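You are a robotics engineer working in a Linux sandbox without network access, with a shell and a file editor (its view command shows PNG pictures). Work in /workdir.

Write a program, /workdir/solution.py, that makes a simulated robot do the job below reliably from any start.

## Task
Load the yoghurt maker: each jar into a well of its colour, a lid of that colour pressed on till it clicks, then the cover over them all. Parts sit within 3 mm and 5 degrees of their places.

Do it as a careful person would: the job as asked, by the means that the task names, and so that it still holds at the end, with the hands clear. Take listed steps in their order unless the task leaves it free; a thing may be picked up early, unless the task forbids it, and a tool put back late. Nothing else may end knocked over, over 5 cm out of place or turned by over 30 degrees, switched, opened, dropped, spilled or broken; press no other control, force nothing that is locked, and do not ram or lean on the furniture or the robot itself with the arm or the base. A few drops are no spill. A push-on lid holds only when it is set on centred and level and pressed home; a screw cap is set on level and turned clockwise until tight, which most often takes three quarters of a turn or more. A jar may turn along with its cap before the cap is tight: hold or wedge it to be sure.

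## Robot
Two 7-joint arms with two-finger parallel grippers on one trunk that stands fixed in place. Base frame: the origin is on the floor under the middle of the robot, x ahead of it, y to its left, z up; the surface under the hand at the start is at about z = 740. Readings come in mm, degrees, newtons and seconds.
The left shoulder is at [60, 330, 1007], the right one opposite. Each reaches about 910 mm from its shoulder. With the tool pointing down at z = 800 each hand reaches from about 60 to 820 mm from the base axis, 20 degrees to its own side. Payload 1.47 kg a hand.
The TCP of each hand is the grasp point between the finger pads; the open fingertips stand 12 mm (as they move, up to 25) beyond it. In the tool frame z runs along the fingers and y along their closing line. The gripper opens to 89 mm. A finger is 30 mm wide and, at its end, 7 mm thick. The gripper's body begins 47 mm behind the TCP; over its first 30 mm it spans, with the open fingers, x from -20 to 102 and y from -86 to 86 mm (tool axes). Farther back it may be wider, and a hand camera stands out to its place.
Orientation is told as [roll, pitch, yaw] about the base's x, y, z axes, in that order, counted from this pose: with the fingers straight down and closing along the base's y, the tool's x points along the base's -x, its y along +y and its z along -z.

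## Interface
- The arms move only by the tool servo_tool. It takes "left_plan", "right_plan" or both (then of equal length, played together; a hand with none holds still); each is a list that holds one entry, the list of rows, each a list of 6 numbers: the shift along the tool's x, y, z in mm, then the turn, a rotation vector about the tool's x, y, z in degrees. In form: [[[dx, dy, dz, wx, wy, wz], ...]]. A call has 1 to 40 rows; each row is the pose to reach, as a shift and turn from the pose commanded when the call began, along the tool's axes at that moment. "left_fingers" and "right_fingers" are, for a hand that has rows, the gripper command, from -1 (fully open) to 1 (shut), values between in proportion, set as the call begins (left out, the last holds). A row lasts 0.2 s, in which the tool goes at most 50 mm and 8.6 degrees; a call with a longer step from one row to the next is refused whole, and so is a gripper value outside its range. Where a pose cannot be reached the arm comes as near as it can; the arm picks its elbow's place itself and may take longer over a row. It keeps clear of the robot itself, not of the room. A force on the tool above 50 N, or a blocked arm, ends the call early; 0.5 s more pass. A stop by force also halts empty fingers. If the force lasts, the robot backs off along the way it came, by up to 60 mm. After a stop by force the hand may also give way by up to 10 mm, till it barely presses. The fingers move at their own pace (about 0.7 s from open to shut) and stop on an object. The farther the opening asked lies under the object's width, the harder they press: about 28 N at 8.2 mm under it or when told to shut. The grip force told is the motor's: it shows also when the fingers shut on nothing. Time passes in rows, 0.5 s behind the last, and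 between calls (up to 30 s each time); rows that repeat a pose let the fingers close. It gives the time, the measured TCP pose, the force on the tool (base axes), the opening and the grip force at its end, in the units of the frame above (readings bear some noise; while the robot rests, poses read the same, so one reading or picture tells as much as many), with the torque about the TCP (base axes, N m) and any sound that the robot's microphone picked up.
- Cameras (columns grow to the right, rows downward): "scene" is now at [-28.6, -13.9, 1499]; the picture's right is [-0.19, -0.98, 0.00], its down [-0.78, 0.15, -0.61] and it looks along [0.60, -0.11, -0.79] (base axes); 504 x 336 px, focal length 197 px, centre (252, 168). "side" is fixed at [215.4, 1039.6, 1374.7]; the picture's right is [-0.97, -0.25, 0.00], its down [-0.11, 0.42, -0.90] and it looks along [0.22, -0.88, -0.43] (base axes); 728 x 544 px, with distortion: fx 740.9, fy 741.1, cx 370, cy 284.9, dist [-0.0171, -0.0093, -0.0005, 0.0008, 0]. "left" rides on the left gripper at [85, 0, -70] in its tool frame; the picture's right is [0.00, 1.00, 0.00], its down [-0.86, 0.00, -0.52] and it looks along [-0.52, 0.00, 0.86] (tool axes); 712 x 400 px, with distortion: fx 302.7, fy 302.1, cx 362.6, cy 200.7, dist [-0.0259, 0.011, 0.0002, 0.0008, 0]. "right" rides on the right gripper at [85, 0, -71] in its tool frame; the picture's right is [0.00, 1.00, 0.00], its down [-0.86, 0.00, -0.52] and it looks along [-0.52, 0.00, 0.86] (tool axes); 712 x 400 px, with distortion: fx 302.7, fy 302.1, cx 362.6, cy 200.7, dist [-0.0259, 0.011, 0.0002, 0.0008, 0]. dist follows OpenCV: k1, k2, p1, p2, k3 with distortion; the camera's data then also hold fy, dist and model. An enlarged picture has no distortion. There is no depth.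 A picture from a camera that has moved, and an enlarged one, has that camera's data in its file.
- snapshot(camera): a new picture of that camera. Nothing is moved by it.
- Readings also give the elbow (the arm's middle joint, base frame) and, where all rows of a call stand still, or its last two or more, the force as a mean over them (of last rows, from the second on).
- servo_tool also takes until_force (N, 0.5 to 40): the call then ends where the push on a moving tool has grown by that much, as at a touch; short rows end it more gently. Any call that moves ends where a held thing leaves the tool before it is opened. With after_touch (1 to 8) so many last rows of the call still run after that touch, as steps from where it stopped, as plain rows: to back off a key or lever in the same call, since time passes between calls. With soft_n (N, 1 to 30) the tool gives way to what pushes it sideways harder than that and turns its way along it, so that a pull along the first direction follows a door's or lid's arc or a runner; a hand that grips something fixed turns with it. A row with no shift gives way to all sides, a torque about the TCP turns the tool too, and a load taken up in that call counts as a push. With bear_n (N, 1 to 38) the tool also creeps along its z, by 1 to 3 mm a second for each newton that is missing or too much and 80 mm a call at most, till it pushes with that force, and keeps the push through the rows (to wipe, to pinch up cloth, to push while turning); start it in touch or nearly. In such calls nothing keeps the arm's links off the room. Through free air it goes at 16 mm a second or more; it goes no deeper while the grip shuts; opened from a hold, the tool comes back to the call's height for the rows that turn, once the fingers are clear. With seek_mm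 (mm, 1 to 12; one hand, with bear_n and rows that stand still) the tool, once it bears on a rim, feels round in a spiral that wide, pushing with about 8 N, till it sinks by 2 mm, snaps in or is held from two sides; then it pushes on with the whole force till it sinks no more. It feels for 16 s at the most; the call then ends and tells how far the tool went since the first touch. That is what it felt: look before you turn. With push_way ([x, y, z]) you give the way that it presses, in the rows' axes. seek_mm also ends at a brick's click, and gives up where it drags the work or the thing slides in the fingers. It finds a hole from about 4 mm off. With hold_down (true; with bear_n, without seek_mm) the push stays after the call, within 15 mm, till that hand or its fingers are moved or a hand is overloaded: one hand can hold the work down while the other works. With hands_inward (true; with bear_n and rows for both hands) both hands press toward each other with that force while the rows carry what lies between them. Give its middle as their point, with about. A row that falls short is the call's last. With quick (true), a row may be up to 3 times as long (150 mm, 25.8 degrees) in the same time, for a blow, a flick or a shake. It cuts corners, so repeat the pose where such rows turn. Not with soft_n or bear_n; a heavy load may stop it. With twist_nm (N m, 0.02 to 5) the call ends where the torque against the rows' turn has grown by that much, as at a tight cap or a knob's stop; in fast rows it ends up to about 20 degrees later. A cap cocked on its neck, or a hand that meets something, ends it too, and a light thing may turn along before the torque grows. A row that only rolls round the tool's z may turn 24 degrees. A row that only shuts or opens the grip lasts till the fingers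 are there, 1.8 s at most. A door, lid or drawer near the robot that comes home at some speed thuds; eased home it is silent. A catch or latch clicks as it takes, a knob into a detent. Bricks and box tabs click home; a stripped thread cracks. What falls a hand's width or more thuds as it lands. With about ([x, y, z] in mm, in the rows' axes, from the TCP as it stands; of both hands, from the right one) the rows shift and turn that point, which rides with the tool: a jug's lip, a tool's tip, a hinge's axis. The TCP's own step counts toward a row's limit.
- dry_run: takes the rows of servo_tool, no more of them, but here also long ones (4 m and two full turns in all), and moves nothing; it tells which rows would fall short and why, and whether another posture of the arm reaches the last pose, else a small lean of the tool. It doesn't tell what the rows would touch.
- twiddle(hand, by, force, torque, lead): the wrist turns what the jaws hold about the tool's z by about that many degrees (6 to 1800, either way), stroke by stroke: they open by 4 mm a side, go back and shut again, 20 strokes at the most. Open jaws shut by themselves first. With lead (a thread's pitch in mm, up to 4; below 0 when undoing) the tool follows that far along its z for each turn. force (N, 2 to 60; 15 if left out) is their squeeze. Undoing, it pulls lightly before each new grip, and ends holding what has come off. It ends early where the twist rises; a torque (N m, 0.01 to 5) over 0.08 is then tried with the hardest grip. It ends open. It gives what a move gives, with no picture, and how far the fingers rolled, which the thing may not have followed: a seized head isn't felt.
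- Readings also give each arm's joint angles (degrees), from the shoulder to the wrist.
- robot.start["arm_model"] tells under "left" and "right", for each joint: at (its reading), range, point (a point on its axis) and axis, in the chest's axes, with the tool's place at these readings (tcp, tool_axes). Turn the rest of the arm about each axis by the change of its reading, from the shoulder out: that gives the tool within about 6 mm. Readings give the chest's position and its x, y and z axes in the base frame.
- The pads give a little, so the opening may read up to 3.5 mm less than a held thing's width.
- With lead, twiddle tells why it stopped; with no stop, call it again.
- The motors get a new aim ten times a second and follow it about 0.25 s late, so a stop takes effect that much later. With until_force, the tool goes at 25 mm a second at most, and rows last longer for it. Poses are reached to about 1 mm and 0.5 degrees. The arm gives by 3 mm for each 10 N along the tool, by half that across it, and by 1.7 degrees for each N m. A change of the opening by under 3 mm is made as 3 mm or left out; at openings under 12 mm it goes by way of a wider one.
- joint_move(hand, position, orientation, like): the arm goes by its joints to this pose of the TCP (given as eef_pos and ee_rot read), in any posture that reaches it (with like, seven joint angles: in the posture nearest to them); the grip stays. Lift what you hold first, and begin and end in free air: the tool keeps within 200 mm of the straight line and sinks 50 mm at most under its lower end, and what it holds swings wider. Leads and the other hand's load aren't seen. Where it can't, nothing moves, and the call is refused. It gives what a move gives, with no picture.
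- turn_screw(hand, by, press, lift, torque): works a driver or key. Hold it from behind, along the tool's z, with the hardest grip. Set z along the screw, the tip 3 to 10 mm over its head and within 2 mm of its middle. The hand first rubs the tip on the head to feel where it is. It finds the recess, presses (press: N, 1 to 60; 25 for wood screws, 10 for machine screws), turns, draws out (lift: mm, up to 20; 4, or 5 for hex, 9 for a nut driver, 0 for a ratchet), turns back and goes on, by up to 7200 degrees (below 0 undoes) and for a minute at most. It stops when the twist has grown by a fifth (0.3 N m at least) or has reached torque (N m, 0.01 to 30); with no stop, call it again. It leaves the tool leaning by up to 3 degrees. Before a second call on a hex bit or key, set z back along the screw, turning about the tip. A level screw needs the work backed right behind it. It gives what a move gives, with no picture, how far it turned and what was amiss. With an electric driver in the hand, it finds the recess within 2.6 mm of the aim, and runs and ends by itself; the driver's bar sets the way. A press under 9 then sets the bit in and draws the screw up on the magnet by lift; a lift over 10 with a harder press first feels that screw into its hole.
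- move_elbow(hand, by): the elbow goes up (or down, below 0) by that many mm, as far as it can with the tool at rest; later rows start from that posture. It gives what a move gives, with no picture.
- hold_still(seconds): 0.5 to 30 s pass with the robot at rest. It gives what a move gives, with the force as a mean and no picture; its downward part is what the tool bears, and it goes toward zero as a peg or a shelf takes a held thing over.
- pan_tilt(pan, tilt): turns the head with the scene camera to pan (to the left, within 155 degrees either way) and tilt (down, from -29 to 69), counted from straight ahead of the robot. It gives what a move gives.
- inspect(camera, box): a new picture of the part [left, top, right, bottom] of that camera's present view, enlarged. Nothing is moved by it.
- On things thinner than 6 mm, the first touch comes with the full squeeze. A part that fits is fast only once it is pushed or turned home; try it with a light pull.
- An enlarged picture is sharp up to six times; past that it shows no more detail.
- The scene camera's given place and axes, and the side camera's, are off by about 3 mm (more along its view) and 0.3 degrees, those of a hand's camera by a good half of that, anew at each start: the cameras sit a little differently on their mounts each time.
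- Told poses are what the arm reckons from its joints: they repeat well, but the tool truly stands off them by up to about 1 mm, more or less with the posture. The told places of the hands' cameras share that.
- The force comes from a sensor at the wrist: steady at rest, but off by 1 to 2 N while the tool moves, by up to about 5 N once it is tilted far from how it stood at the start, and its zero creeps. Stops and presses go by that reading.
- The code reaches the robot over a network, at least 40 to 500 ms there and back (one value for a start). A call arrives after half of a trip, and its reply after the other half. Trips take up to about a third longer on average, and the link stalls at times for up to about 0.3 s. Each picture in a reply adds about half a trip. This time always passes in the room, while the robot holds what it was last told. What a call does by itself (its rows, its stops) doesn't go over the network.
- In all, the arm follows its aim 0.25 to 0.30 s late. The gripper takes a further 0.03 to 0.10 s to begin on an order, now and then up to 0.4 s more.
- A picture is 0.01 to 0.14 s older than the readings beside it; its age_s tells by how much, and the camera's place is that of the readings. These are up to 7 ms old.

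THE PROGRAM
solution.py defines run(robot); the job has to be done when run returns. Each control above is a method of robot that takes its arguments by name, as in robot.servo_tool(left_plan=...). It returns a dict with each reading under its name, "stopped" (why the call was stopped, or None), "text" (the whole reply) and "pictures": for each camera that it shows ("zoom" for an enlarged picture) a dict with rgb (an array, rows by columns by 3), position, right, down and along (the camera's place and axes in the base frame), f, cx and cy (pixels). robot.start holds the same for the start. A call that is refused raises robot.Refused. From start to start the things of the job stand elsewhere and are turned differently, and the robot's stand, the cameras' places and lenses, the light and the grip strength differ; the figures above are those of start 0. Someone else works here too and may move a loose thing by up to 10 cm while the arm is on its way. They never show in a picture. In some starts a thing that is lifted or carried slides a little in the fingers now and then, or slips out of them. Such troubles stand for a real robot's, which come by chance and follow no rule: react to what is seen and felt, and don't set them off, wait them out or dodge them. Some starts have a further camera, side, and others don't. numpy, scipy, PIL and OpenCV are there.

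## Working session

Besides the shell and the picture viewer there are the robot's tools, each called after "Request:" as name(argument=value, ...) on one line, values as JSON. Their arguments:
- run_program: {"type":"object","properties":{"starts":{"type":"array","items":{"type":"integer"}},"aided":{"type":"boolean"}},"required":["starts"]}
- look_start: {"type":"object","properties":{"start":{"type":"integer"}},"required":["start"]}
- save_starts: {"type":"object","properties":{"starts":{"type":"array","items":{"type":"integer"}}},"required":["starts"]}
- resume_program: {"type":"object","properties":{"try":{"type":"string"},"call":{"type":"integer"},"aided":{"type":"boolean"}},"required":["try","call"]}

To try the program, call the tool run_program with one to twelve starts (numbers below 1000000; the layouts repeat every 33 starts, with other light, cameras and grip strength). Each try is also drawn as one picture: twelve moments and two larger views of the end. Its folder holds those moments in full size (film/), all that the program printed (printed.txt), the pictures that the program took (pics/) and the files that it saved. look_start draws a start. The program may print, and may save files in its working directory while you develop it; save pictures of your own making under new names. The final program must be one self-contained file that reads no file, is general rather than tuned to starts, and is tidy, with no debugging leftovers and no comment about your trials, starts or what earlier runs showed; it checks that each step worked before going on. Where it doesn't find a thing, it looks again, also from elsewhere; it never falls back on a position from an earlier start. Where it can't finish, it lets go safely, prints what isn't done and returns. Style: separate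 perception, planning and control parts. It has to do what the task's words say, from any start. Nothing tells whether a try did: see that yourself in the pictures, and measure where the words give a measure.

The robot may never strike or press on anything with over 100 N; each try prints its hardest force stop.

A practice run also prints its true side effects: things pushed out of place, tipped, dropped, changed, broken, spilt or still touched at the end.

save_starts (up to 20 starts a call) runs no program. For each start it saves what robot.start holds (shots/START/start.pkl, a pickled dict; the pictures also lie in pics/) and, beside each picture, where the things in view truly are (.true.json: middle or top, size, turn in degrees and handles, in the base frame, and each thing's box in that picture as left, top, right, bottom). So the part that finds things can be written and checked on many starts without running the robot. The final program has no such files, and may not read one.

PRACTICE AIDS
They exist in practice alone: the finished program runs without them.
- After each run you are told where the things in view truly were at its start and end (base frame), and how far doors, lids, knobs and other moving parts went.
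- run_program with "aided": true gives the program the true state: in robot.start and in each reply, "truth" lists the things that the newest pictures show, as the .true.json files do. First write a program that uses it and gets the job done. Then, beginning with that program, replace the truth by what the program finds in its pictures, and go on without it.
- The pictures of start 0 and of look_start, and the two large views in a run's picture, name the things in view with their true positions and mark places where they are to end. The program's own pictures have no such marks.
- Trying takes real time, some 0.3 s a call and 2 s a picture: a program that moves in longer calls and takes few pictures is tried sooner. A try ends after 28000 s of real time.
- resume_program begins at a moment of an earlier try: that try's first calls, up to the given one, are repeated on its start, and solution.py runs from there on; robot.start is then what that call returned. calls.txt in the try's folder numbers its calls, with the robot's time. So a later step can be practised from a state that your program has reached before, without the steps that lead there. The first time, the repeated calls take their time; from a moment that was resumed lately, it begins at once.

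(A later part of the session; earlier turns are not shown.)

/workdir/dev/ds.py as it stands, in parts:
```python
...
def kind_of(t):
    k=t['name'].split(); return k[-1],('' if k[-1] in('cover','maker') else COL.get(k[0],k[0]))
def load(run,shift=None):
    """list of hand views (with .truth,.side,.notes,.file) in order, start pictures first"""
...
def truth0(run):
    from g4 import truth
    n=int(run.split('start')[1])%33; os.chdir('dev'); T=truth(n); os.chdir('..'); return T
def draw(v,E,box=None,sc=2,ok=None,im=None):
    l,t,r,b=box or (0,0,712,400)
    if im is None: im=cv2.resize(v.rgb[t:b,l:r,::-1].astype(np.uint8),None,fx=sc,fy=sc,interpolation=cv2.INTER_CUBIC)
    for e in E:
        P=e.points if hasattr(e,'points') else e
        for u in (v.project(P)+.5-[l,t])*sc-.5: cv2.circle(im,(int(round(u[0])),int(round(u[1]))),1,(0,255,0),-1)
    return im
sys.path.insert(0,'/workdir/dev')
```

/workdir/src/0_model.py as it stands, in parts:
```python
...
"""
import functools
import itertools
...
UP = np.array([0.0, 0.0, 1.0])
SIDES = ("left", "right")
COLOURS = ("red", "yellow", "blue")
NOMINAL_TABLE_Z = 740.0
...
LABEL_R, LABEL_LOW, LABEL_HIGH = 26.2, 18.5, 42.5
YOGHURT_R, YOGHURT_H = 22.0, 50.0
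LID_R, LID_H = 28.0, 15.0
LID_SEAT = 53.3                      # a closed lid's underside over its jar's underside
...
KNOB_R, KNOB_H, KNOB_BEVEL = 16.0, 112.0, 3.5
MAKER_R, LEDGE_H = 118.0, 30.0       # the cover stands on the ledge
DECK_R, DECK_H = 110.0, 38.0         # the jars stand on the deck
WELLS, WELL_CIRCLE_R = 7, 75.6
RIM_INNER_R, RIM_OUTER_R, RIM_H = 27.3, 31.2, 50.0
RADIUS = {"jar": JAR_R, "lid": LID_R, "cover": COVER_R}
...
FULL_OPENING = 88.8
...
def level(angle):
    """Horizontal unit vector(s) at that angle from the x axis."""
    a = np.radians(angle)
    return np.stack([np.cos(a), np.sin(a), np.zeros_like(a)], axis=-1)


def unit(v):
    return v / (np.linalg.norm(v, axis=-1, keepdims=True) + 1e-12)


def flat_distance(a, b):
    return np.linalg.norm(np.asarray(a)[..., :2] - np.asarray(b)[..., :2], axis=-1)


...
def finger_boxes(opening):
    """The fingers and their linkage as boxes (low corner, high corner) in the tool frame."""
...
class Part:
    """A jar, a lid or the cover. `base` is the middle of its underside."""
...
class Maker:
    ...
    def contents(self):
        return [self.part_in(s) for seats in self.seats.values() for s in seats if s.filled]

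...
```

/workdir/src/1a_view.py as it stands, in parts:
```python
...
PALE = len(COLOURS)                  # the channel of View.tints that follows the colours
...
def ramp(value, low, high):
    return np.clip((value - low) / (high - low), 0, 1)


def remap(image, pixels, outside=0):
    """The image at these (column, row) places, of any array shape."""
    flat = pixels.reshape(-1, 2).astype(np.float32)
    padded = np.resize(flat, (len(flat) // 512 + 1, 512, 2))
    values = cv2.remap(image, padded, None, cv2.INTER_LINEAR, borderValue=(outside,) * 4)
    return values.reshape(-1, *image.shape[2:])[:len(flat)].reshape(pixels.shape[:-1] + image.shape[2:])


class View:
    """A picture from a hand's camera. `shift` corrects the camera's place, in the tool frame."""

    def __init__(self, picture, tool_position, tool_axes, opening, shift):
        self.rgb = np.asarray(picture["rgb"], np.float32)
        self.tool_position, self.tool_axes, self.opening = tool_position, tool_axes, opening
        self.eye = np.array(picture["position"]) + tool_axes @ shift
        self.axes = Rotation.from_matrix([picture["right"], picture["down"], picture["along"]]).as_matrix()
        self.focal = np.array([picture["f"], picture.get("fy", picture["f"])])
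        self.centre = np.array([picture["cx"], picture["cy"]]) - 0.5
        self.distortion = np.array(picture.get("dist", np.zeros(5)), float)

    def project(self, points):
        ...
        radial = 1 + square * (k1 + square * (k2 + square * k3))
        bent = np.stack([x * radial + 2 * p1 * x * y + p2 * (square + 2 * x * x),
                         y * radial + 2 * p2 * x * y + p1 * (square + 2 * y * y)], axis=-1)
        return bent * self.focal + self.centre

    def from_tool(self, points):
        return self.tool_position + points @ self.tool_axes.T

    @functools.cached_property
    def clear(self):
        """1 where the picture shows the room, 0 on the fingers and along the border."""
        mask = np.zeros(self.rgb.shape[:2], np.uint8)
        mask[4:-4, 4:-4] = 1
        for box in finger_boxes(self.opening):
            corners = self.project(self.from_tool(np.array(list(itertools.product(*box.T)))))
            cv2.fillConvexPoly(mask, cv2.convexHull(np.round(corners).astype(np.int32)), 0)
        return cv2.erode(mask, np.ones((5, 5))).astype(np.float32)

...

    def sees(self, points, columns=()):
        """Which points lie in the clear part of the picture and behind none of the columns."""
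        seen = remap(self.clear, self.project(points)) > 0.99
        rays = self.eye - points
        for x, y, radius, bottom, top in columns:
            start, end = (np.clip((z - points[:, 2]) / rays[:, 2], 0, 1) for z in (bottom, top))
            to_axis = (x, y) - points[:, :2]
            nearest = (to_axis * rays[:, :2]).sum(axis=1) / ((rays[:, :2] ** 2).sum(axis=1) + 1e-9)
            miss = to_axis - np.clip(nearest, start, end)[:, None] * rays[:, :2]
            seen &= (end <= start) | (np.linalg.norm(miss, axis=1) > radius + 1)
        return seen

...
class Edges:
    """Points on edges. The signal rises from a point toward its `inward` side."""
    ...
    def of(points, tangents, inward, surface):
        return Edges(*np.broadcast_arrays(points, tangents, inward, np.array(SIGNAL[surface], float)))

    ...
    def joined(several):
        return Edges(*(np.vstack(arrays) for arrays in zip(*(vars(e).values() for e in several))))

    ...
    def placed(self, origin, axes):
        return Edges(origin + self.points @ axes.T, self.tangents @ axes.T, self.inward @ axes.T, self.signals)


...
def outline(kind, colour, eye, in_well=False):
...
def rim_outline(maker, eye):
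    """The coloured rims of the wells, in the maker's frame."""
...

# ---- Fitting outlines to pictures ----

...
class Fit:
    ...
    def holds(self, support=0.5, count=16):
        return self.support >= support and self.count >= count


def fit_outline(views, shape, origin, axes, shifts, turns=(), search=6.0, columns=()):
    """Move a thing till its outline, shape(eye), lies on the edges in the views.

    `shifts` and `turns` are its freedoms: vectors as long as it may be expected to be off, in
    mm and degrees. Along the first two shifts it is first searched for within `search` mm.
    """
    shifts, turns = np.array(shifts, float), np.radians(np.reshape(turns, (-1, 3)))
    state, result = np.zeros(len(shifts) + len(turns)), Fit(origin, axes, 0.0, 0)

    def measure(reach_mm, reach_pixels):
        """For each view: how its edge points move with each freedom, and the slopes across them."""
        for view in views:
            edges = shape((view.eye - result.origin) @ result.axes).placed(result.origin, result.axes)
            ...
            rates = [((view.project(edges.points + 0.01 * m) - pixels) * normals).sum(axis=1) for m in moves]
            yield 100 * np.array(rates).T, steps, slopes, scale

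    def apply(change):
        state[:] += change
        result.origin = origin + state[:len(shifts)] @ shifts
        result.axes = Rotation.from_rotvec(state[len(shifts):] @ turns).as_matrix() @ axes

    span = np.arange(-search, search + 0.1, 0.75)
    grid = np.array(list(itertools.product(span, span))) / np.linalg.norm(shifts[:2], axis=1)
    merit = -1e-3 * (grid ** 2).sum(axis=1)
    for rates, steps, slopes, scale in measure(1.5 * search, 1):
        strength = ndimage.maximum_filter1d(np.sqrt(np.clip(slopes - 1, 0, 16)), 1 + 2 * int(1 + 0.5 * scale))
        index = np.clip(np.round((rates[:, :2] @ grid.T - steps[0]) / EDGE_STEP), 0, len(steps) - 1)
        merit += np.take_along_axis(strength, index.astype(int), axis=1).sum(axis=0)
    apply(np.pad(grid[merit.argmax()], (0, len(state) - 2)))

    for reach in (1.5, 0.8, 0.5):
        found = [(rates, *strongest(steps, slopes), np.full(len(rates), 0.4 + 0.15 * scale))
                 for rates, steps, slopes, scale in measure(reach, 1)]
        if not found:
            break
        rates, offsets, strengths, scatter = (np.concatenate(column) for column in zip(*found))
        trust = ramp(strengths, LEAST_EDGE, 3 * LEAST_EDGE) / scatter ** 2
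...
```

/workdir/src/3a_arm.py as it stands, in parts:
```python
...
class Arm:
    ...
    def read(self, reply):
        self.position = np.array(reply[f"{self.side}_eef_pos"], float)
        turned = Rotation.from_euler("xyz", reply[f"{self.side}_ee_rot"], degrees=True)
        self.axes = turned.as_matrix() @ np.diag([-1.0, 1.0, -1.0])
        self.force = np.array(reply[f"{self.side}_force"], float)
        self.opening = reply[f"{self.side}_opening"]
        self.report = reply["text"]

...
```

View /workdir/dev/t.jpg

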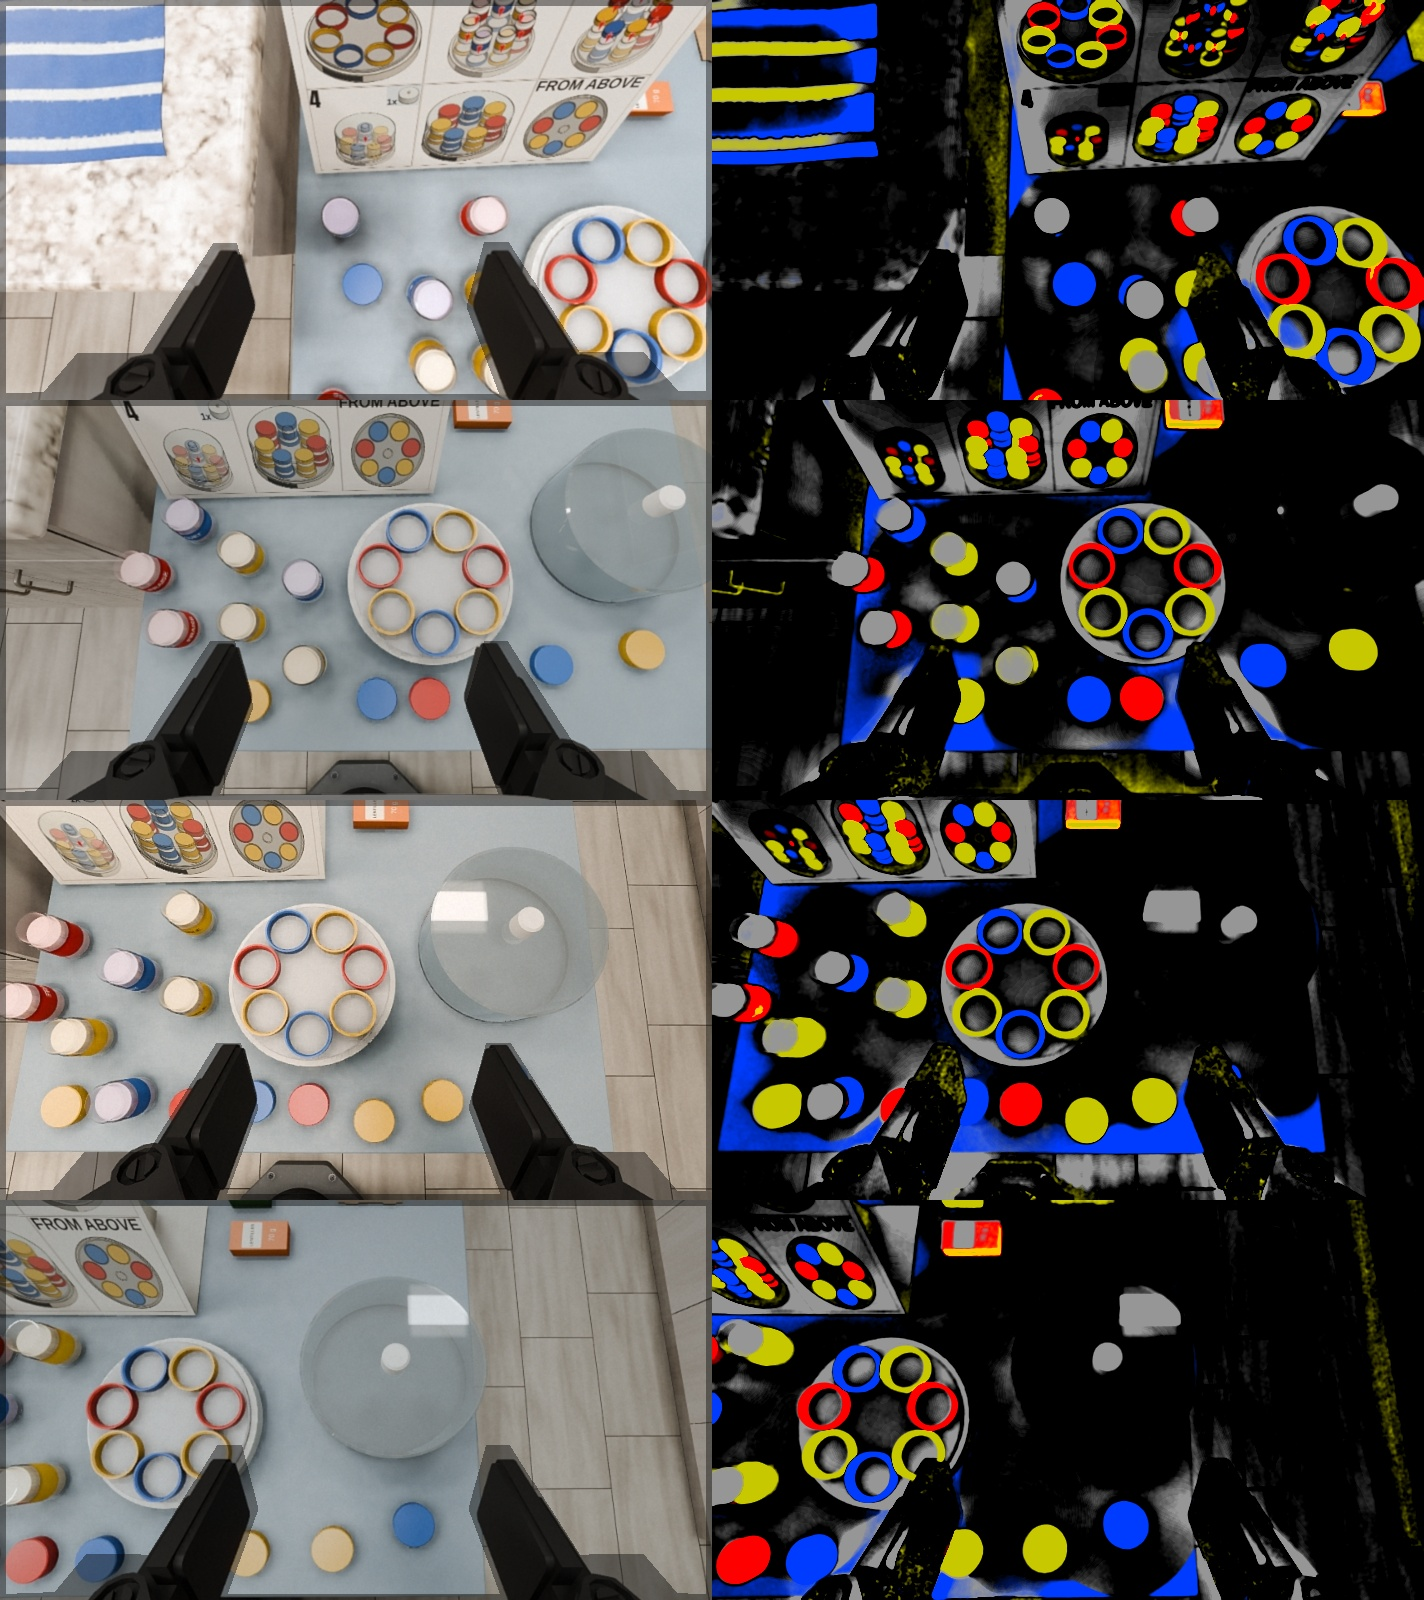

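```bash
cd /workdir; python3 - <<'E'
import re
s=open('src/1a_view.py').read()
a=s.index('    @functools.cached_property\n    def tints'); b=s.index('    def sees(')
s=s[:a]+'''    def tints(self, table):
        """How red, yellow, blue and pale each pixel is against the table at these points, 0 to 1."""
        r, g, b = np.moveaxis(np.log(cv2.GaussianBlur(self.rgb, (0, 0), 1.0) + 8), -1, 0)
        layers = np.dstack([r - g, b - g, r])
        seen = table[self.sees(table)]
        usual = remap(layers, self.project(seen)) if len(seen) > 30 else layers.reshape(-1, 3)
        warm, cool, bright = np.moveaxis(layers - np.median(usual, axis=0), -1, 0)
        return np.dstack([ramp(warm - 0.4 * abs(cool), 0.16, 0.3),
                          ramp(-cool - 0.5 * abs(warm) - 0.3 * np.maximum(warm + cool, 0), 0.05, 0.12),
                          ramp(np.minimum(cool - warm, 3 * cool), 0.07, 0.16),
                          ramp(bright, -0.05, 0.25)]).astype(np.float32)

'''+s[b:]
s=s.replace('''        for box in finger_boxes(self.opening):''','''        for box in finger_boxes(self.opening) if self.opening else ():''')
s=s.replace('''    """A picture from a hand's camera. `shift` corrects the camera's place, in the tool frame."""''','''    """A picture from a hand's camera.

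    `shift` corrects the camera's place, in the tool frame. Fingers at `opening` are masked out.
    """''')
s=s.replace('''# ---- Fitting outlines to pictures ----''','''def finger_outline(eye):
    """Edges of the fully open fingers, in the tool frame."""
    pad = FULL_OPENING / 2
    lines = [((16, pad + 3.3, 8.7), (16, pad + 6.1, 8.7), (0, 0, -1)),
             ((-11, pad, 10.6), (11, pad, 10.6), (0, 1, 0)),
             ((-15, pad, 7), (-15, pad, -20), (0, 1, 0)),
             ((16, pad + 6.43, 9), (16, pad + 6.43, -2), (0, -1, 0)),
             ((16, pad + 7.25, -8), (16, pad + 7.25, -20), (0, -1, 0))]
    return Edges.joined([Edges.of(np.linspace(start, end, 12), unit(end - start), inward, "dark")
                         for start, end, inward in np.vstack([lines, np.multiply(lines, (1, -1, 1))])])


# ---- Fitting outlines to pictures ----''')
open('src/1a_view.py','w').write(s)
E
cat > src/1b_find.py <<'E'


def camera_shift(views):
    """How far the camera truly sits from its told place, judged by the fingers in these views."""
    fits = [fit_outline([v], finger_outline, v.tool_position, v.tool_axes, 3 * v.tool_axes.T, search=7)
            for v in views]
    shifts = [(v.tool_position - f.origin) @ v.tool_axes for v, f in zip(views, fits) if f.holds()]
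    return np.median(shifts, axis=0) if shifts else np.zeros(3)


def fit_part(views, part, columns=(), search=6.0, in_well=False):
    """Refine the place of an upright part."""
    return fit_outline(views, lambda eye: outline(part.kind, part.colour, eye, in_well), part.base, np.eye(3),
                       np.diag([8, 8, 0.5]), search=search, columns=columns)


def fit_maker(views, maker, columns=(), search=6.0):
    columns = [*columns, *(p.columns()[0] for p in maker.contents() if p.kind != "cover")]
    axes = Rotation.from_euler("z", maker.yaw, degrees=True).as_matrix()
    return fit_outline(views, lambda eye: rim_outline(maker, eye), maker.base, axes, np.diag([8, 8, 3]),
                       3 * UP, search, columns)


# ---- Finding things on the table ----

CELL = 3.0
TABLE_GRID = np.moveaxis(np.mgrid[270:1020:CELL, -720:450:CELL, 0:1], 0, -1)[:, :, 0]


class Overhead:
    """The views' tints laid over each other on level planes: what lies in a plane coincides."""

    def __init__(self, views, table):
        self.views, self.table_z = views, table[0, 2]
        self.tints = [view.tints(table) for view in views]
        self.plane = functools.lru_cache(maxsize=None)(self.plane)

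    def plane(self, height):
        total, weight = 0, 0.3
        for view, tints in zip(self.views, self.tints):
            pixels = view.project(TABLE_GRID + (self.table_z + height) * UP)
            clear = remap(view.clear, pixels)[..., None]
            total, weight = total + clear * remap(tints, pixels), weight + clear
        return total / weight

    def mean(self, height, inner, outer):
        """The mean tints in a ring round each cell."""
        span = np.arange(-int(outer / CELL), int(outer / CELL) + 1) * CELL
        distance = np.hypot(span[:, None], span)
        ring = ((distance >= inner) & (distance <= outer)).astype(np.float32)
        return cv2.filter2D(self.plane(height), -1, ring / ring.sum())

    def evidence(self, kind, raised=0.0):
        """For each cell and colour, how much it looks as if such a thing stood there."""
        if kind == "rim":
            found = self.mean(RIM_H - 3, RIM_INNER_R - 1, RIM_OUTER_R + 1) - self.mean(RIM_H - 3, 0, 18)
        elif kind == "lid":
            top = raised + LID_H - 2
            found = self.mean(top, 0, LID_R - 3) - 0.8 * self.mean(top, LID_R + 5, LID_R + 12)
        elif kind == "jar":
            top = raised + YOGHURT_H
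            pale = self.mean(top, 0, YOGHURT_R - 2) - self.mean(top, YOGHURT_R + 5, YOGHURT_R + 12)
            label = self.mean(raised + (LABEL_LOW + LABEL_HIGH) / 2, LABEL_R - 4, LABEL_R + 3)
            found = pale[..., PALE:] * ramp(label, 0.0, 0.25) + 0.2 * label
        else:
            pale = self.mean(KNOB_H, 0, KNOB_R - 2) - self.mean(KNOB_H, KNOB_R + 4, KNOB_R + 14)
            return pale[..., PALE:]
        return found[..., :PALE]

    def peaks(self, evidence, least, most):
        """The best local peaks, as (point on the table, channel)."""
        best = evidence.max(axis=-1)
        cells = np.argwhere((best == ndimage.maximum_filter(best, 11)) & (best > least))
        cells = sorted(map(tuple, cells), key=lambda cell: -best[cell])[:most]
        return [(TABLE_GRID[cell] + self.table_z * UP, evidence[cell].argmax()) for cell in cells]


def find_maker(views, known=None):
    """The maker as (base, yaw, colours of the wells), or None. `known` tells what is in it."""
    table_z = known.base[2] if known else NOMINAL_TABLE_Z
    overhead = Overhead(views, TABLE_GRID[::8, ::8].reshape(-1, 3) + table_z * UP)
    rims = overhead.evidence("rim")
    wells, yaws = [rims.max(axis=-1)] * WELLS, np.arange(0, 360 / WELLS, 2.5)
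    if known:
        inside = {"jar": overhead.evidence("jar", DECK_H), "lid": overhead.evidence("lid", DECK_H + LID_SEAT)}
        wells, yaws = [rims[..., COLOURS.index(c)] for c in known.colours], known.yaw + np.arange(-180, 180, 2.5)
        for kind, evidence in inside.items():
            for seat in known.seats[kind]:
                if seat.filled:
                    wells[seat.well] = evidence[..., COLOURS.index(seat.colour)]
    best = (0.0,)
    for yaw in yaws:
        steps = np.round(WELL_CIRCLE_R / CELL * level(yaw + np.arange(WELLS) * 360 / WELLS)[:, :2]).astype(int)
        score = sum(np.roll(well, -step, (0, 1)) for well, step in zip(wells, steps)) / WELLS
        cell = np.unravel_index(score.argmax(), score.shape)
        if score[cell] > best[0]:
            best = score[cell], cell, yaw, (cell + steps) % score.shape
    if best[0] < 0.2:
        return None
    _, cell, yaw, cells = best
    maker = copy.deepcopy(known) if known else Maker(np.zeros(3), 0, [COLOURS[rims[tuple(c)].argmax()] for c in cells])
    maker.base, maker.yaw = TABLE_GRID[cell] + table_z * UP, yaw
    return fit_maker(views, maker), maker, best[0]


def find_parts(views, maker):
    """The jars, lids and covers that stand on the table, the surest first."""
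    around = np.vstack([maker.base + radius * level(np.arange(0, 360, 3.0)) for radius in (140, 170, 200)])
    overhead = Overhead(views, around)
    columns = maker.columns() + [p.columns()[0] for p in maker.contents()]
    candidates = []
    for kind, least, most in (("jar", 0.15, 16), ("lid", 0.3, 16), ("cover", 0.15, 8)):
        evidence = overhead.evidence(kind)
        evidence[flat_distance(TABLE_GRID, maker.base) < MAKER_R + RADIUS[kind] - 12] = 0
        for base, channel in overhead.peaks(evidence, least, most):
            part = Part(kind, "" if kind == "cover" else COLOURS[channel], base)
            fit = fit_part(views, part, columns, search=8)
            part.base = fit.origin
            candidates.append((fit, part, evidence[tuple(((base - TABLE_GRID[0, 0])[:2] / CELL).round().astype(int))].max()))
    return candidates
E
sed -i 's/^import functools$/import copy\nimport functools/' src/0_model.py
cat > dev/t2.py <<'E'
exec(open('/workdir/dev/ds.py').read())
def calib(run):
    V=load(run); sh={}
    for s in SIDES:
        vs=[View(v.pic,v.tool_position,v.tool_axes,None,np.zeros(3)) for v in V if v.side==s and v.opening>88][:6]
        sh[s]=camera_shift(vs)
    return sh
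if __name__=='__main__':
  for run in sys.argv[1:]:
    t0=time.time(); sh=calib(run); V=load(run,sh)[2:11]; T=truth0(run); t1=time.time()
    f,m,sc=find_maker(V); t2=time.time()
    M=[t for t in T if 'maker' in t['name'] and 'cover' not in t['name']][0]
    m.base=f.origin; m.yaw=np.degrees(np.arctan2(f.axes[1,0],f.axes[0,0]))
    print(run,sh,'maker',f.origin-[*M['centre'][:2],740],round((m.yaw-M['yaw']-270+25)%(360/7)-25,2),''.join(c[0] for c in m.colours),round(sc,2),round(f.support,2),f.count)
    C=find_parts(V,m); t3=time.time(); good=[];bad=[];hit=set()
    for f,p,e in C:
        mt=[i for i,t in enumerate(T) if kind_of(t)==(p.kind,p.colour) and flat_distance(t['centre'],p.base)<6]
        if mt: hit.add(mt[0]); good.append((p.kind,e,f.support,f.count,*(p.base-T[mt[0]]['centre'])[:2]))
        else: bad.append((p.kind,p.colour,round(float(e),2),round(float(f.support),2),int(f.count),*p.base[:2].round().astype(int).tolist()))
    for k in('jar','lid','cover'):
        g=np.array([x[1:] for x in good if x[0]==k])
        if len(g): print('  ',k,len(g),'min',g[:,:3].min(0),'mean err',g[:,3:].mean(0),'max',abs(g[:,3:]).max(0),'| false',sorted([b[1:] for b in bad if b[0]==k],key=lambda b:-b[2])[:2])
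    print('   missed',[(t['name'],t['centre']) for i,t in enumerate(T) if i not in hit and t is not M],np.diff([t0,t1,t2,t3]))
E
OMP_NUM_THREADS=1 python3 dev/t2.py runs/009_*
```

```text
runs/009_start104 {'left': array([-1.64, -0.25, -0.56]), 'right': array([0.09, 0.76, 0.13])} maker [0.67 0.07 0.49] -0.04 brybyry 0.82 0.83 2205
   jar 7 min [  0.79   0.66 283.  ] mean err [0.5  0.02] max [0.92 0.36] | false [('yellow', 0.5, 0.21, 97, 561, 105), ('yellow', 0.6, 0.2, 82, 553, -272)]
   lid 7 min [  0.65   0.83 194.  ] mean err [0.37 0.2 ] max [0.74 0.74] | false [('red', 0.56, 0.35, 42, 1024, -315), ('red', 0.33, 0.24, 73, 610, 221)]
   cover 1 min [  0.78   0.38 194.  ] mean err [0.37 0.38] max [0.37 0.38] | false [('', 0.33, 0.14, 88, 925, -65), ('', 0.35, 0.13, 61, 928, 312)]
   missed [] [0.64 0.49 1.91]
runs/009_start106 {'left': array([-0.14, -0.24, -1.64]), 'right': array([0.29, 1.28, 1.29])} maker [-0.54  0.1  -0.56] -0.15 brybyry 0.81 0.72 2010
   jar 7 min [  0.75   0.66 244.  ] mean err [-0.45 -0.52] max [1.01 1.05] | false [('yellow', 0.58, 0.19, 81, 517, -224), ('yellow', 0.5, 0.17, 74, 524, -372)]
   lid 7 min [  0.66   0.81 181.  ] mean err [-1.11  0.04] max [2.33 0.91] | false [('yellow', 0.42, 0.25, 78, 541, 202), ('yellow', 0.46, 0.24, 97, 613, -29)]
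   cover 1 min [  0.78   0.32 186.  ] mean err [-1.66  1.32] max [1.66 1.32] | false [('', 0.42, 0.13, 108, 741, 47), ('', 0.39, 0.11, 89, 742, 121)]
   missed [] [0.39 0.34 1.86]
runs/009_start111 {'left': array([1.03, 1.32, 0.48]), 'right': array([ 1.16,  1.03, -0.51])} maker [-1.85  0.5  -2.09] -0.06 brybyry 0.77 0.63 2051
   jar 7 min [  0.86   0.49 197.  ] mean err [-2.2   1.12] max [4.07 2.84] | false [('red', 0.48, 0.24, 152, 515, -135), ('red', 0.61, 0.19, 88, 507, 73)]
   lid 7 min [  0.85   0.61 167.  ] mean err [-2.6   0.08] max [3.53 0.7 ] | false [('red', 0.63, 0.29, 72, 969, -260), ('yellow', 0.36, 0.23, 73, 597, 128)]
   cover 1 min [  0.82   0.34 194.  ] mean err [-1.15  0.82] max [1.15 0.82] | false [('', 0.38, 0.16, 90, 931, 118), ('', 0.38, 0.16, 98, 931, 15)]
   missed [] [0.41 0.37 1.87]
runs/009_start112 {'left': array([ 1.56,  0.81, -2.41]), 'right': array([-0.04, -1.52,  0.16])} maker [ 2.47  3.69 -0.71] -0.01 brybyry 0.76 0.57 1731
   jar 7 min [  0.79   0.5  214.  ] mean err [1.82 1.42] max [2.86 2.86] | false [('yellow', 0.5, 0.25, 114, 566, 156), ('yellow', 0.5, 0.24, 113, 566, 155)]
   lid 7 min [  0.84   0.46 126.  ] mean err [2.24 2.85] max [2.86 4.03] | false [('red', 0.44, 0.32, 78, 749, 321), ('red', 0.53, 0.31, 51, 1023, -205)]
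   cover 1 min [  0.62   0.32 198.  ] mean err [1.39 4.44] max [1.39 4.44] | false [('', 0.32, 0.17, 109, 804, 262), ('', 0.36, 0.14, 83, 925, 166)]
   missed [] [0.38 0.35 1.85]
runs/009_start116 {'left': array([-0.51,  0.26,  0.45]), 'right': array([-1.16, -0.88,  0.94])} maker [-0.28  1.07 -0.46] -0.05 brybyry 0.86 0.79 2064
   jar 7 min [  0.86   0.66 303.  ] mean err [-0.27  0.52] max [1.23 0.83] | false [('red', 0.5, 0.25, 84, 435, -241), ('yellow', 0.72, 0.21, 57, 486, -475)]
   lid 7 min [  0.82   0.79 131.  ] mean err [-0.86  0.37] max [1.26 0.87] | false [('yellow', 0.48, 0.41, 42, 1015, -488), ('red', 0.68, 0.29, 56, 921, -360)]
   cover 1 min [  0.78   0.38 200.  ] mean err [-0.63  0.84] max [0.63 0.84] | false [('', 0.38, 0.13, 61, 929, 255), ('', 0.41, 0.11, 54, 877, 427)]
   missed [] [0.32 0.3  1.63]
runs/009_start119 {'left': array([ 1.96, -2.12, -0.55]), 'right': array([ 1.57, -1.44,  0.34])} maker [ 0.09 -0.16  0.1 ] -0.16 brybyry 0.79 0.65 1852
   jar 7 min [  0.77   0.42 187.  ] mean err [0.74 1.31] max [1.98 3.79] | false [('yellow', 0.59, 0.29, 133, 557, -228), ('yellow', 0.63, 0.25, 113, 582, 114)]
   lid 7 min [  0.85   0.6  192.  ] mean err [-0.84 -0.1 ] max [1.39 0.49] | false [('yellow', 0.39, 0.28, 95, 654, 122), ('red', 0.56, 0.21, 31, 1022, -261)]
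   cover 1 min [  0.79   0.37 204.  ] mean err [-2.15  1.03] max [2.15 1.03] | false [('', 0.39, 0.12, 82, 736, 224), ('', 0.37, 0.12, 82, 808, 240)]
   missed [] [0.33 0.3  1.58]
runs/009_start120 {'left': array([ 2.73, -0.42, -3.2 ]), 'right': array([-0.34, -0.45, -3.53])} maker [-1.37 -0.38  0.8 ] 0.14 brybyry 0.78 0.55 1614
   jar 7 min [  0.82   0.62 247.  ] mean err [-1.59 -1.2 ] max [3.19 2.45] | false [('red', 0.4, 0.22, 113, 553, 21), ('yellow', 0.53, 0.21, 95, 557, 210)]
   lid 7 min [  0.79   0.58 207.  ] mean err [-1.15 -0.57] max [1.37 1.3 ] | false [('red', 0.56, 0.3, 49, 1018, -262), ('red', 0.44, 0.23, 51, 799, 240)]
   cover 1 min [  0.77   0.42 240.  ] mean err [-2.33 -0.58] max [2.33 0.58] | false [('', 0.34, 0.14, 84, 927, 139), ('', 0.34, 0.13, 88, 777, 240)]
   missed [] [0.33 0.31 1.62]
runs/009_start129 {'left': array([ 1.49,  1.62, -2.98]), 'right': array([ 1.85, -5.21, -0.58])} maker [-0.23  1.4   4.34] 0.05 brybyry 0.75 0.5 1538
   jar 7 min [  0.83   0.44 183.  ] mean err [-0.04 -0.64] max [1.5  1.97] | false [('yellow', 0.64, 0.23, 90, 691, -441), ('yellow', 0.57, 0.22, 106, 630, 164)]
   lid 7 min [  0.88   0.6  200.  ] mean err [0.97 0.97] max [2.66 1.74] | false [('red', 0.49, 0.24, 38, 1020, -210), ('yellow', 0.55, 0.23, 50, 825, 258)]
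   cover 1 min [  0.76   0.34 174.  ] mean err [-0.45  1.56] max [0.45 1.56] | false [('', 0.38, 0.17, 110, 798, 254), ('', 0.33, 0.12, 56, 922, 431)]
   missed [] [0.33 0.31 1.64]
runs/009_start131 {'left': array([ 0.12, -0.66, -1.13]), 'right': array([ 2.73, -2.41,  0.07])} maker [0.53 4.13 2.33] 0.03 brybyry 0.85 0.66 1972
   jar 7 min [  0.75   0.46 201.  ] mean err [-0.12  2.83] max [1.11 3.95] | false [('yellow', 0.65, 0.23, 93, 506, -288), ('red', 0.48, 0.22, 110, 496, -3)]
   lid 7 min [  0.85   0.54 155.  ] mean err [0.01 3.65] max [0.81 5.1 ] | false [('red', 0.64, 0.34, 76, 972, -305), ('yellow', 0.48, 0.25, 96, 596, -5)]
   cover 1 min [  0.81   0.34 177.  ] mean err [0.49 3.65] max [0.49 3.65] | false [('', 0.42, 0.15, 83, 906, -241), ('', 0.36, 0.14, 73, 915, 330)]
   missed [] [0.34 0.34 1.83]
runs/009_start99 {'left': array([ 1.2 , -1.  , -2.77]), 'right': array([-3.55,  1.08, -0.24])} maker [-0.76 -0.57 -0.26] -0.5 brybyry 0.86 0.76 2403
   jar 7 min [  0.76   0.64 200.  ] mean err [-0.54 -0.6 ] max [1.48 0.81] | false [('yellow', 0.38, 0.25, 59, 407, -220), ('red', 0.4, 0.24, 52, 407, 15)]
   lid 7 min [  0.79   0.73 101.  ] mean err [-1.73 -0.19] max [2.8  0.94] | false [('yellow', 0.38, 0.3, 56, 964, -389), ('red', 0.62, 0.27, 65, 870, -261)]
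   cover 1 min [  0.73   0.3  217.  ] mean err [-0.77  0.8 ] max [0.77 0.8 ] | false [('', 0.4, 0.13, 60, 928, 331), ('', 0.33, 0.13, 52, 936, 378)]
   missed [] [0.34 0.33 1.73]
```

```bash
cd /workdir; cat > dev/t3.py <<'E'
__name__='x'; exec(open('/workdir/dev/t2.py').read())
for run in sys.argv[1:]:
    sh=calib(run); T=truth0(run); M=[t for t in T if t['name']=='yoghurt maker'][0]
    m=Maker([*M['centre'][:2],740],M['yaw']+270,['blue','yellow','red','yellow','blue','red','yellow'])
    print(run,sh)
    for v,u in zip(load(run,sh),load(run)):
        f=fit_maker([v],m,search=9); g=fit_maker([u],m,search=9)
        vv=View(v.pic,v.tool_position,v.tool_axes,None,np.zeros(3)); ff=fit_outline([vv], finger_outline, v.tool_position, v.tool_axes, 3 * v.tool_axes.T, search=7)
        print('  ',v.side[0],v.eye.round(),f.origin-m.base,round(f.support,2),f.count,'raw',g.origin-m.base,'finger',(v.tool_position-ff.origin)@v.tool_axes,round(ff.support,2))
E
OMP_NUM_THREADS=1 python3 dev/t3.py runs/009_start{131,129,112}
```

```text
runs/009_start131 {'left': array([ 0.12, -0.66, -1.13]), 'right': array([ 2.73, -2.41,  0.07])}
   l [ 348.  162. 1126.] [ 4.43 -4.03  0.61] 0.76 323 raw [ 4.42 -3.18 -0.34] finger [ 0.05  0.87 -1.05] 1.0
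   r [ 408. -337. 1073.] [2.81 0.45 1.87] 0.75 270 raw [5.53 2.79 1.98] finger [3.8  1.79 0.83] 0.58
   l [ 640.  300. 1184.] [ 2.08 -2.82 -4.92] 0.84 147 raw [ 2.66 -3.17 -5.58] finger [ 0.3  -0.48 -1.51] 1.0
   l [ 640.  190. 1184.] [ 1.44 -2.36 -4.67] 0.84 347 raw [ 2.07 -2.96 -5.55] finger [ 0.2  -1.01 -0.91] 0.99
   l [ 639.   10. 1184.] [ 1.19 -0.77 -4.24] 0.95 363 raw [ 1.82 -1.4  -5.14] finger [ 0.66 -1.05 -0.92] 1.0
   l [ 574.   -0. 1171.] [ 1.23  0.15 -4.03] 0.94 335 raw [ 1.49 -0.49 -5.09] finger [-0.11 -0.85 -1.23] 0.94
   l [ 576.  211. 1170.] [ 1.91 -1.27 -4.69] 0.83 174 raw [ 2.13 -1.7  -5.55] finger [-0.47  0.77 -1.21] 0.9
   r [ 643. -448. 1186.] [0.38 6.04 0.6 ] 0.86 380 raw [-1.8   3.56 -0.93] finger [ 2.4  -2.41 -0.29] 0.57
   r [ 643. -207. 1187.] [-0.1   3.87  2.1 ] 0.98 351 raw [-2.26  1.48  0.55] finger [ 2.5  -1.18 -0.34] 0.54
   r [ 578. -197. 1173.] [1.67 3.01 1.13] 0.89 265 raw [-0.94  0.6   0.34] finger [ 3.18 -2.86  0.31] 0.53
   r [ 579. -429. 1173.] [2.43 5.45 0.71] 0.87 321 raw [-0.16  3.   -0.1 ] finger [ 2.73 -2.9   0.07] 0.62
runs/009_start129 {'left': array([ 1.49,  1.62, -2.98]), 'right': array([ 1.85, -5.21, -0.58])}
   l [ 280.  143. 1160.] [ 5.57 -0.93 -1.54] 0.75 158 raw [ 5.82 -2.09 -3.43] finger [ 1.66  0.76 -2.64] 0.99
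   r [ 346. -165. 1096.] [ 2.79 -1.59 -0.67] 0.69 327 raw [ 4.13  3.58 -0.63] finger [ 0.99  0.47 -0.21] 0.57
   l [ 639.  297. 1185.] [-0.3  -4.46 -2.03] 0.78 329 raw [ 0.41 -2.54 -4.95] finger [ 1.72  2.   -3.11] 1.0
   l [ 639.  187. 1185.] [-0.17 -3.21 -2.12] 0.9 416 raw [ 0.57 -1.43 -5.14] finger [ 1.47  1.   -2.85] 0.99
   l [ 638.    7. 1185.] [ 0.04 -2.07 -3.1 ] 0.94 372 raw [ 0.76 -0.36 -6.06] finger [ 1.52  1.53 -3.36] 1.0
   l [ 575.   -2. 1173.] [ 1.53 -2.1  -2.45] 0.94 204 raw [ 1.04 -0.34 -5.11] finger [ 1.16  2.12 -3.2 ] 0.94
   l [ 576.  209. 1172.] [ 0.91 -3.81 -0.74] 0.79 184 raw [ 0.46 -1.88 -3.65] finger [ 0.61  1.71 -2.86] 0.95
   r [ 641. -445. 1187.] [ 2.1   7.29 -1.58] 0.68 317 raw [ 1.03  2.03 -3.12] finger [ 1.85 -5.85 -1.23] 0.52
   r [ 641. -205. 1187.] [2.12 3.33 1.01] 0.89 358 raw [ 1.02 -1.91 -0.43] finger [-2.04 -1.99  3.2 ] 1.0
   r [ 576. -195. 1173.] [3.39 3.4  0.89] 0.79 172 raw [ 1.8  -1.86  0.06] finger [ 2.6  -5.32 -1.01] 0.63
   r [ 577. -425. 1173.] [3.36 6.82 1.33] 0.68 148 raw [1.79 1.53 0.27] finger [ 2.28 -5.21 -0.58] 0.66
runs/009_start112 {'left': array([ 1.56,  0.81, -2.41]), 'right': array([-0.04, -1.52,  0.16])}
   l [ 327.  209. 1119.] [ 2.46 -4.05 -2.28] 0.7 163 raw [ 2.92 -3.63 -3.52] finger [ 0.54  2.07 -2.3 ] 0.62
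   r [ 344. -178. 1079.] [ 4.89 -0.25  0.05] 0.7 298 raw [4.85 1.25 0.22] finger [1.26 3.25 0.82] 0.57
   l [ 639.  297. 1184.] [ 4.41 -2.73 -8.76] 0.8 358 raw [  4.7   -1.7  -11.38] finger [ 1.66  0.95 -3.21] 0.65
   l [ 639.  188. 1185.] [ 3.91 -1.56 -7.97] 0.91 419 raw [  4.23  -0.62 -10.64] finger [ 1.65  0.29 -2.52] 0.62
   l [ 638.    9. 1185.] [ 3.18  0.33 -7.04] 0.94 375 raw [ 3.47  1.21 -9.6 ] finger [ 2.23  0.56 -3.08] 0.65
   l [ 575.   -2. 1172.] [ 2.72  0.38 -7.28] 0.94 206 raw [ 1.95  1.33 -9.47] finger [ 1.47  0.67 -1.28] 0.57
   l [ 575.  210. 1173.] [ 3.05 -0.84 -8.26] 0.82 192 raw [  2.16   0.69 -10.26] finger [ 0.96  1.57 -2.29] 0.57
   r [ 641. -447. 1186.] [ 3.26  6.32 -1.45] 0.76 356 raw [ 3.19  4.86 -1.39] finger [-0.47 -1.99 -0.15] 0.57
   r [ 640. -207. 1186.] [1.88 2.8  0.39] 0.9 368 raw [1.82 1.3  0.45] finger [-0.04 -0.58 -0.4 ] 0.56
   r [ 576. -198. 1172.] [3.73 1.68 0.95] 0.83 178 raw [3.72 0.19 1.04] finger [-0.15 -1.81  0.16] 0.56
   r [ 577. -428. 1171.] [ 4.35  5.23 -0.8 ] 0.73 155 raw [ 4.36  3.77 -0.72] finger [-0.01 -1.52  0.7 ] 0.6
```

```bash
cd /workdir; python3 - <<'E'
s=open('src/1a_view.py').read()
s=s.replace("def fit_outline(views, shape, origin, axes, shifts, turns=(), search=6.0, columns=()):","def fit_outline(views, shape, origin, axes, search, shifts, turns=(), columns=()):")
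s=s.replace("mm and degrees. Along the first two shifts it is first searched for within `search` mm.","mm and degrees. `search` tells how many mm it is first searched for along each shift.")
s=s.replace('''    span = np.arange(-search, search + 0.1, 0.75)
    grid = np.array(list(itertools.product(span, span))) / np.linalg.norm(shifts[:2], axis=1)
''','''    spans = [0.75 * np.arange(-int(mm / 0.75), int(mm / 0.75) + 1) for mm in search]
    grid = np.array(list(itertools.product(*spans))) / np.linalg.norm(shifts, axis=1)
''')
s=s.replace("measure(1.5 * search, 1)","measure(np.linalg.norm(search), 1)").replace("rates[:, :2] @ grid.T","rates[:, :len(shifts)] @ grid.T").replace("(0, len(state) - 2)","(0, len(turns))")
open('src/1a_view.py','w').write(s)
s=open('src/1b_find.py').read()
s=s.replace("v.tool_axes, 3 * v.tool_axes.T, search=7)","v.tool_axes, (7, 7, 9), 3 * v.tool_axes.T)").replace("if f.holds()]","if f.holds(0.8)]")
s=s.replace("np.diag([8, 8, 0.5]), search=search, columns=columns)","(search, search, 0), np.diag([8, 8, 0.5]), columns=columns)")
s=s.replace('''maker.base, axes, np.diag([8, 8, 3]),
                       3 * UP, search, columns)''','''maker.base, axes, (search, search, 0),
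                       np.diag([8, 8, 3]), 3 * UP, columns)''')
open('src/1b_find.py','w').write(s)
E
sed -i 's/v.tool_axes, 3 \* v.tool_axes.T, search=7)/v.tool_axes, (7,7,9), 3 * v.tool_axes.T)/' dev/t3.py
OMP_NUM_THREADS=1 python3 dev/t3.py runs/009_start{131,112} | cut -c1-130; sed -i 's/^    return im$/    return im/' dev/ds.py
```

```text
runs/009_start131 {'left': array([ 0.12, -0.66, -1.13]), 'right': array([-0.88,  0.09,  4.08])}
   l [ 348.  162. 1126.] [ 4.43 -4.03  0.61] 0.76 323 raw [ 4.42 -3.18 -0.34] finger [ 0.04  0.87 -1.05] 1.0
   r [ 411. -335. 1069.] [ 6.14  2.75 -1.77] 0.75 267 raw [5.53 2.79 1.98] finger [ 0.31 -0.67  4.67] 0.99
   l [ 640.  300. 1184.] [ 2.08 -2.82 -4.92] 0.84 147 raw [ 2.66 -3.17 -5.58] finger [ 0.3  -0.48 -1.51] 1.0
   l [ 640.  190. 1184.] [ 1.44 -2.36 -4.67] 0.84 347 raw [ 2.07 -2.96 -5.55] finger [ 0.2  -1.01 -0.91] 0.99
   l [ 639.   10. 1184.] [ 1.19 -0.77 -4.24] 0.95 363 raw [ 1.82 -1.4  -5.14] finger [ 0.66 -1.05 -0.92] 1.0
   l [ 574.   -0. 1171.] [ 1.23  0.15 -4.03] 0.94 335 raw [ 1.49 -0.49 -5.09] finger [-0.11 -0.85 -1.22] 0.94
   l [ 576.  211. 1170.] [ 1.91 -1.27 -4.69] 0.83 174 raw [ 2.13 -1.7  -5.55] finger [-0.47  0.77 -1.21] 0.91
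   r [ 643. -450. 1181.] [ 0.08  3.16 -4.22] 0.87 378 raw [-1.8   3.56 -0.93] finger [-1.11  0.12  3.63] 1.0
   r [ 643. -210. 1182.] [-0.34  1.38 -2.85] 1.0 357 raw [-2.26  1.48  0.55] finger [-1.    1.36  3.72] 1.0
   r [ 576. -200. 1168.] [-0.46  0.53 -3.28] 0.89 265 raw [-0.94  0.6   0.34] finger [-0.88  0.09  4.86] 0.95
   r [ 577. -431. 1168.] [ 0.33  2.61 -3.63] 0.84 309 raw [-0.16  3.   -0.1 ] finger [-0.84 -0.34  4.08] 0.83
runs/009_start112 {'left': array([ 1.65,  0.9 , -6.67]), 'right': array([-3.85,  0.9 ,  4.16])}
   l [ 327.  209. 1123.] [ 3.88 -5.57  0.45] 0.72 169 raw [ 2.92 -3.63 -3.52] finger [ 0.6   2.17 -7.29] 0.98
   r [ 347. -175. 1075.] [ 8.05  2.05 -3.41] 0.69 293 raw [4.85 1.25 0.22] finger [-1.9   0.85  4.8 ] 0.97
   l [ 636.  297. 1188.] [ 1.81 -3.08 -5.7 ] 0.81 360 raw [  4.7   -1.7  -11.38] finger [ 1.72  1.02 -6.43] 1.0
   l [ 636.  188. 1188.] [ 1.28 -1.8  -4.86] 0.91 419 raw [  4.23  -0.62 -10.64] finger [ 1.7   0.33 -6.76] 0.93
   l [ 636.    9. 1189.] [ 0.6   0.14 -4.07] 0.94 371 raw [ 3.47  1.21 -9.6 ] finger [ 2.3   0.63 -6.59] 1.0
   l [ 573.   -3. 1176.] [ 1.54  0.11 -4.11] 0.93 206 raw [ 1.95  1.33 -9.47] finger [ 1.61  0.78 -7.14] 0.98
   l [ 574.  210. 1177.] [ 1.88 -1.5  -4.92] 0.82 192 raw [  2.16   0.69 -10.26] finger [ 1.01  1.63 -6.29] 0.96
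   r [ 641. -450. 1180.] [ 2.76  3.1  -5.9 ] 0.71 332 raw [ 3.19  4.86 -1.39] finger [-4.21  0.75  4.1 ] 0.99
   r [ 640. -209. 1180.] [ 1.45  0.19 -4.32] 0.91 376 raw [1.82 1.3  0.45] finger [-3.82  2.19  3.98] 1.0
   r [ 574. -201. 1167.] [ 1.35 -0.9  -3.32] 0.8 171 raw [3.72 0.19 1.04] finger [-3.88  0.94  4.23] 0.93
   r [ 574. -431. 1166.] [ 1.91  2.13 -5.05] 0.74 155 raw [ 4.36  3.77 -0.72] finger [-3.35  0.94  4.71] 0.78
```

```bash
cd /workdir; cat > dev/t4.py <<'E'
__name__='x'; exec(open('/workdir/dev/t2.py').read())
for v in load('runs/009_start131'):
    vv=View(v.pic,v.tool_position,v.tool_axes,None,np.zeros(3)); ff=fit_outline([vv], finger_outline, v.tool_position, v.tool_axes, (7,7,9), 3 * v.tool_axes.T)
    P=finger_outline(None).placed(ff.origin,ff.axes).points
    print(v.side[0],(v.eye-v.tool_position)@v.tool_axes,Rotation.from_matrix(v.axes@v.tool_axes).as_euler('xyz',degrees=True),(v.tool_position-ff.origin)@v.tool_axes,vv.project(P[[12,72]]).ravel(),v.pic['age_s'])
np.set_printoptions(precision=6);print({k:x for k,x in v.pic.items() if k!='rgb'})
E
OMP_NUM_THREADS=1 python3 dev/t4.py
```

```text
l [ 85.    -0.65 -70.  ] [ -0.05  31.21 -90.  ] [ 0.04  0.87 -1.05] [473.61 300.38 250.14 300.12] 0.047
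r [ 84.8   0.3 -72. ] [  0.03  31.22 -89.93] [ 0.31 -0.67  4.67] [477.62 308.15 248.23 307.83] 0.036
l [ 84.52   0.51 -69.89] [  0.06  31.02 -89.96] [ 0.3  -0.48 -1.51] [473.49 300.31 250.12 300.22] 0.034
l [ 84.72   1.15 -70.46] [  0.05  31.08 -90.03] [ 0.2  -1.01 -0.91] [473.36 300.07 250.12 300.22] 0.027
l [ 84.22   1.04 -70.49] [  0.12  31.06 -89.98] [ 0.66 -1.05 -0.92] [473.34 300.03 250.09 300.19] 0.02
l [ 85.12   0.87 -69.92] [  0.04  31.18 -89.92] [-0.11 -0.85 -1.22] [473.56 300.37 250.15 300.05] 0.024
l [ 85.5   -0.92 -69.44] [  0.02  31.24 -89.77] [-0.47  0.77 -1.21] [474.13 301.33 250.05 300.41] 0.026
r [ 86.06  -0.41 -71.26] [  0.03  31.07 -89.99] [-1.11  0.12  3.63] [477.48 308.01 248.22 307.95] 0.044
r [ 85.95  -1.78 -71.31] [  0.    31.09 -89.84] [-1.    1.36  3.72] [477.65 308.32 248.35 307.57] 0.036
r [ 85.95  -0.55 -72.38] [  0.08  31.16 -89.89] [-0.88  0.09  4.86] [477.48 308.02 248.26 307.72] 0.04
r [ 85.73   0.15 -71.6 ] [  0.01  31.06 -90.05] [-0.84 -0.34  4.08] [477.51 308.06 247.98 308.18] 0.032
{'position': array([ 576.4, -431. , 1172. ]), 'right': array([-0.0015, -1.    , -0.0029]), 'down': array([-0.9818,  0.0009,  0.1902]), 'along': array([-0.1902,  0.0031, -0.9818]), 'f': 302.7, 'cx': 362.6, 'cy': 200.7, 'fy': 302.1, 'dist': array([-0.0259,  0.011 ,  0.0002,  0.0008,  0.    ]), 'model': 'radial', 'age_s': 0.032}
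```

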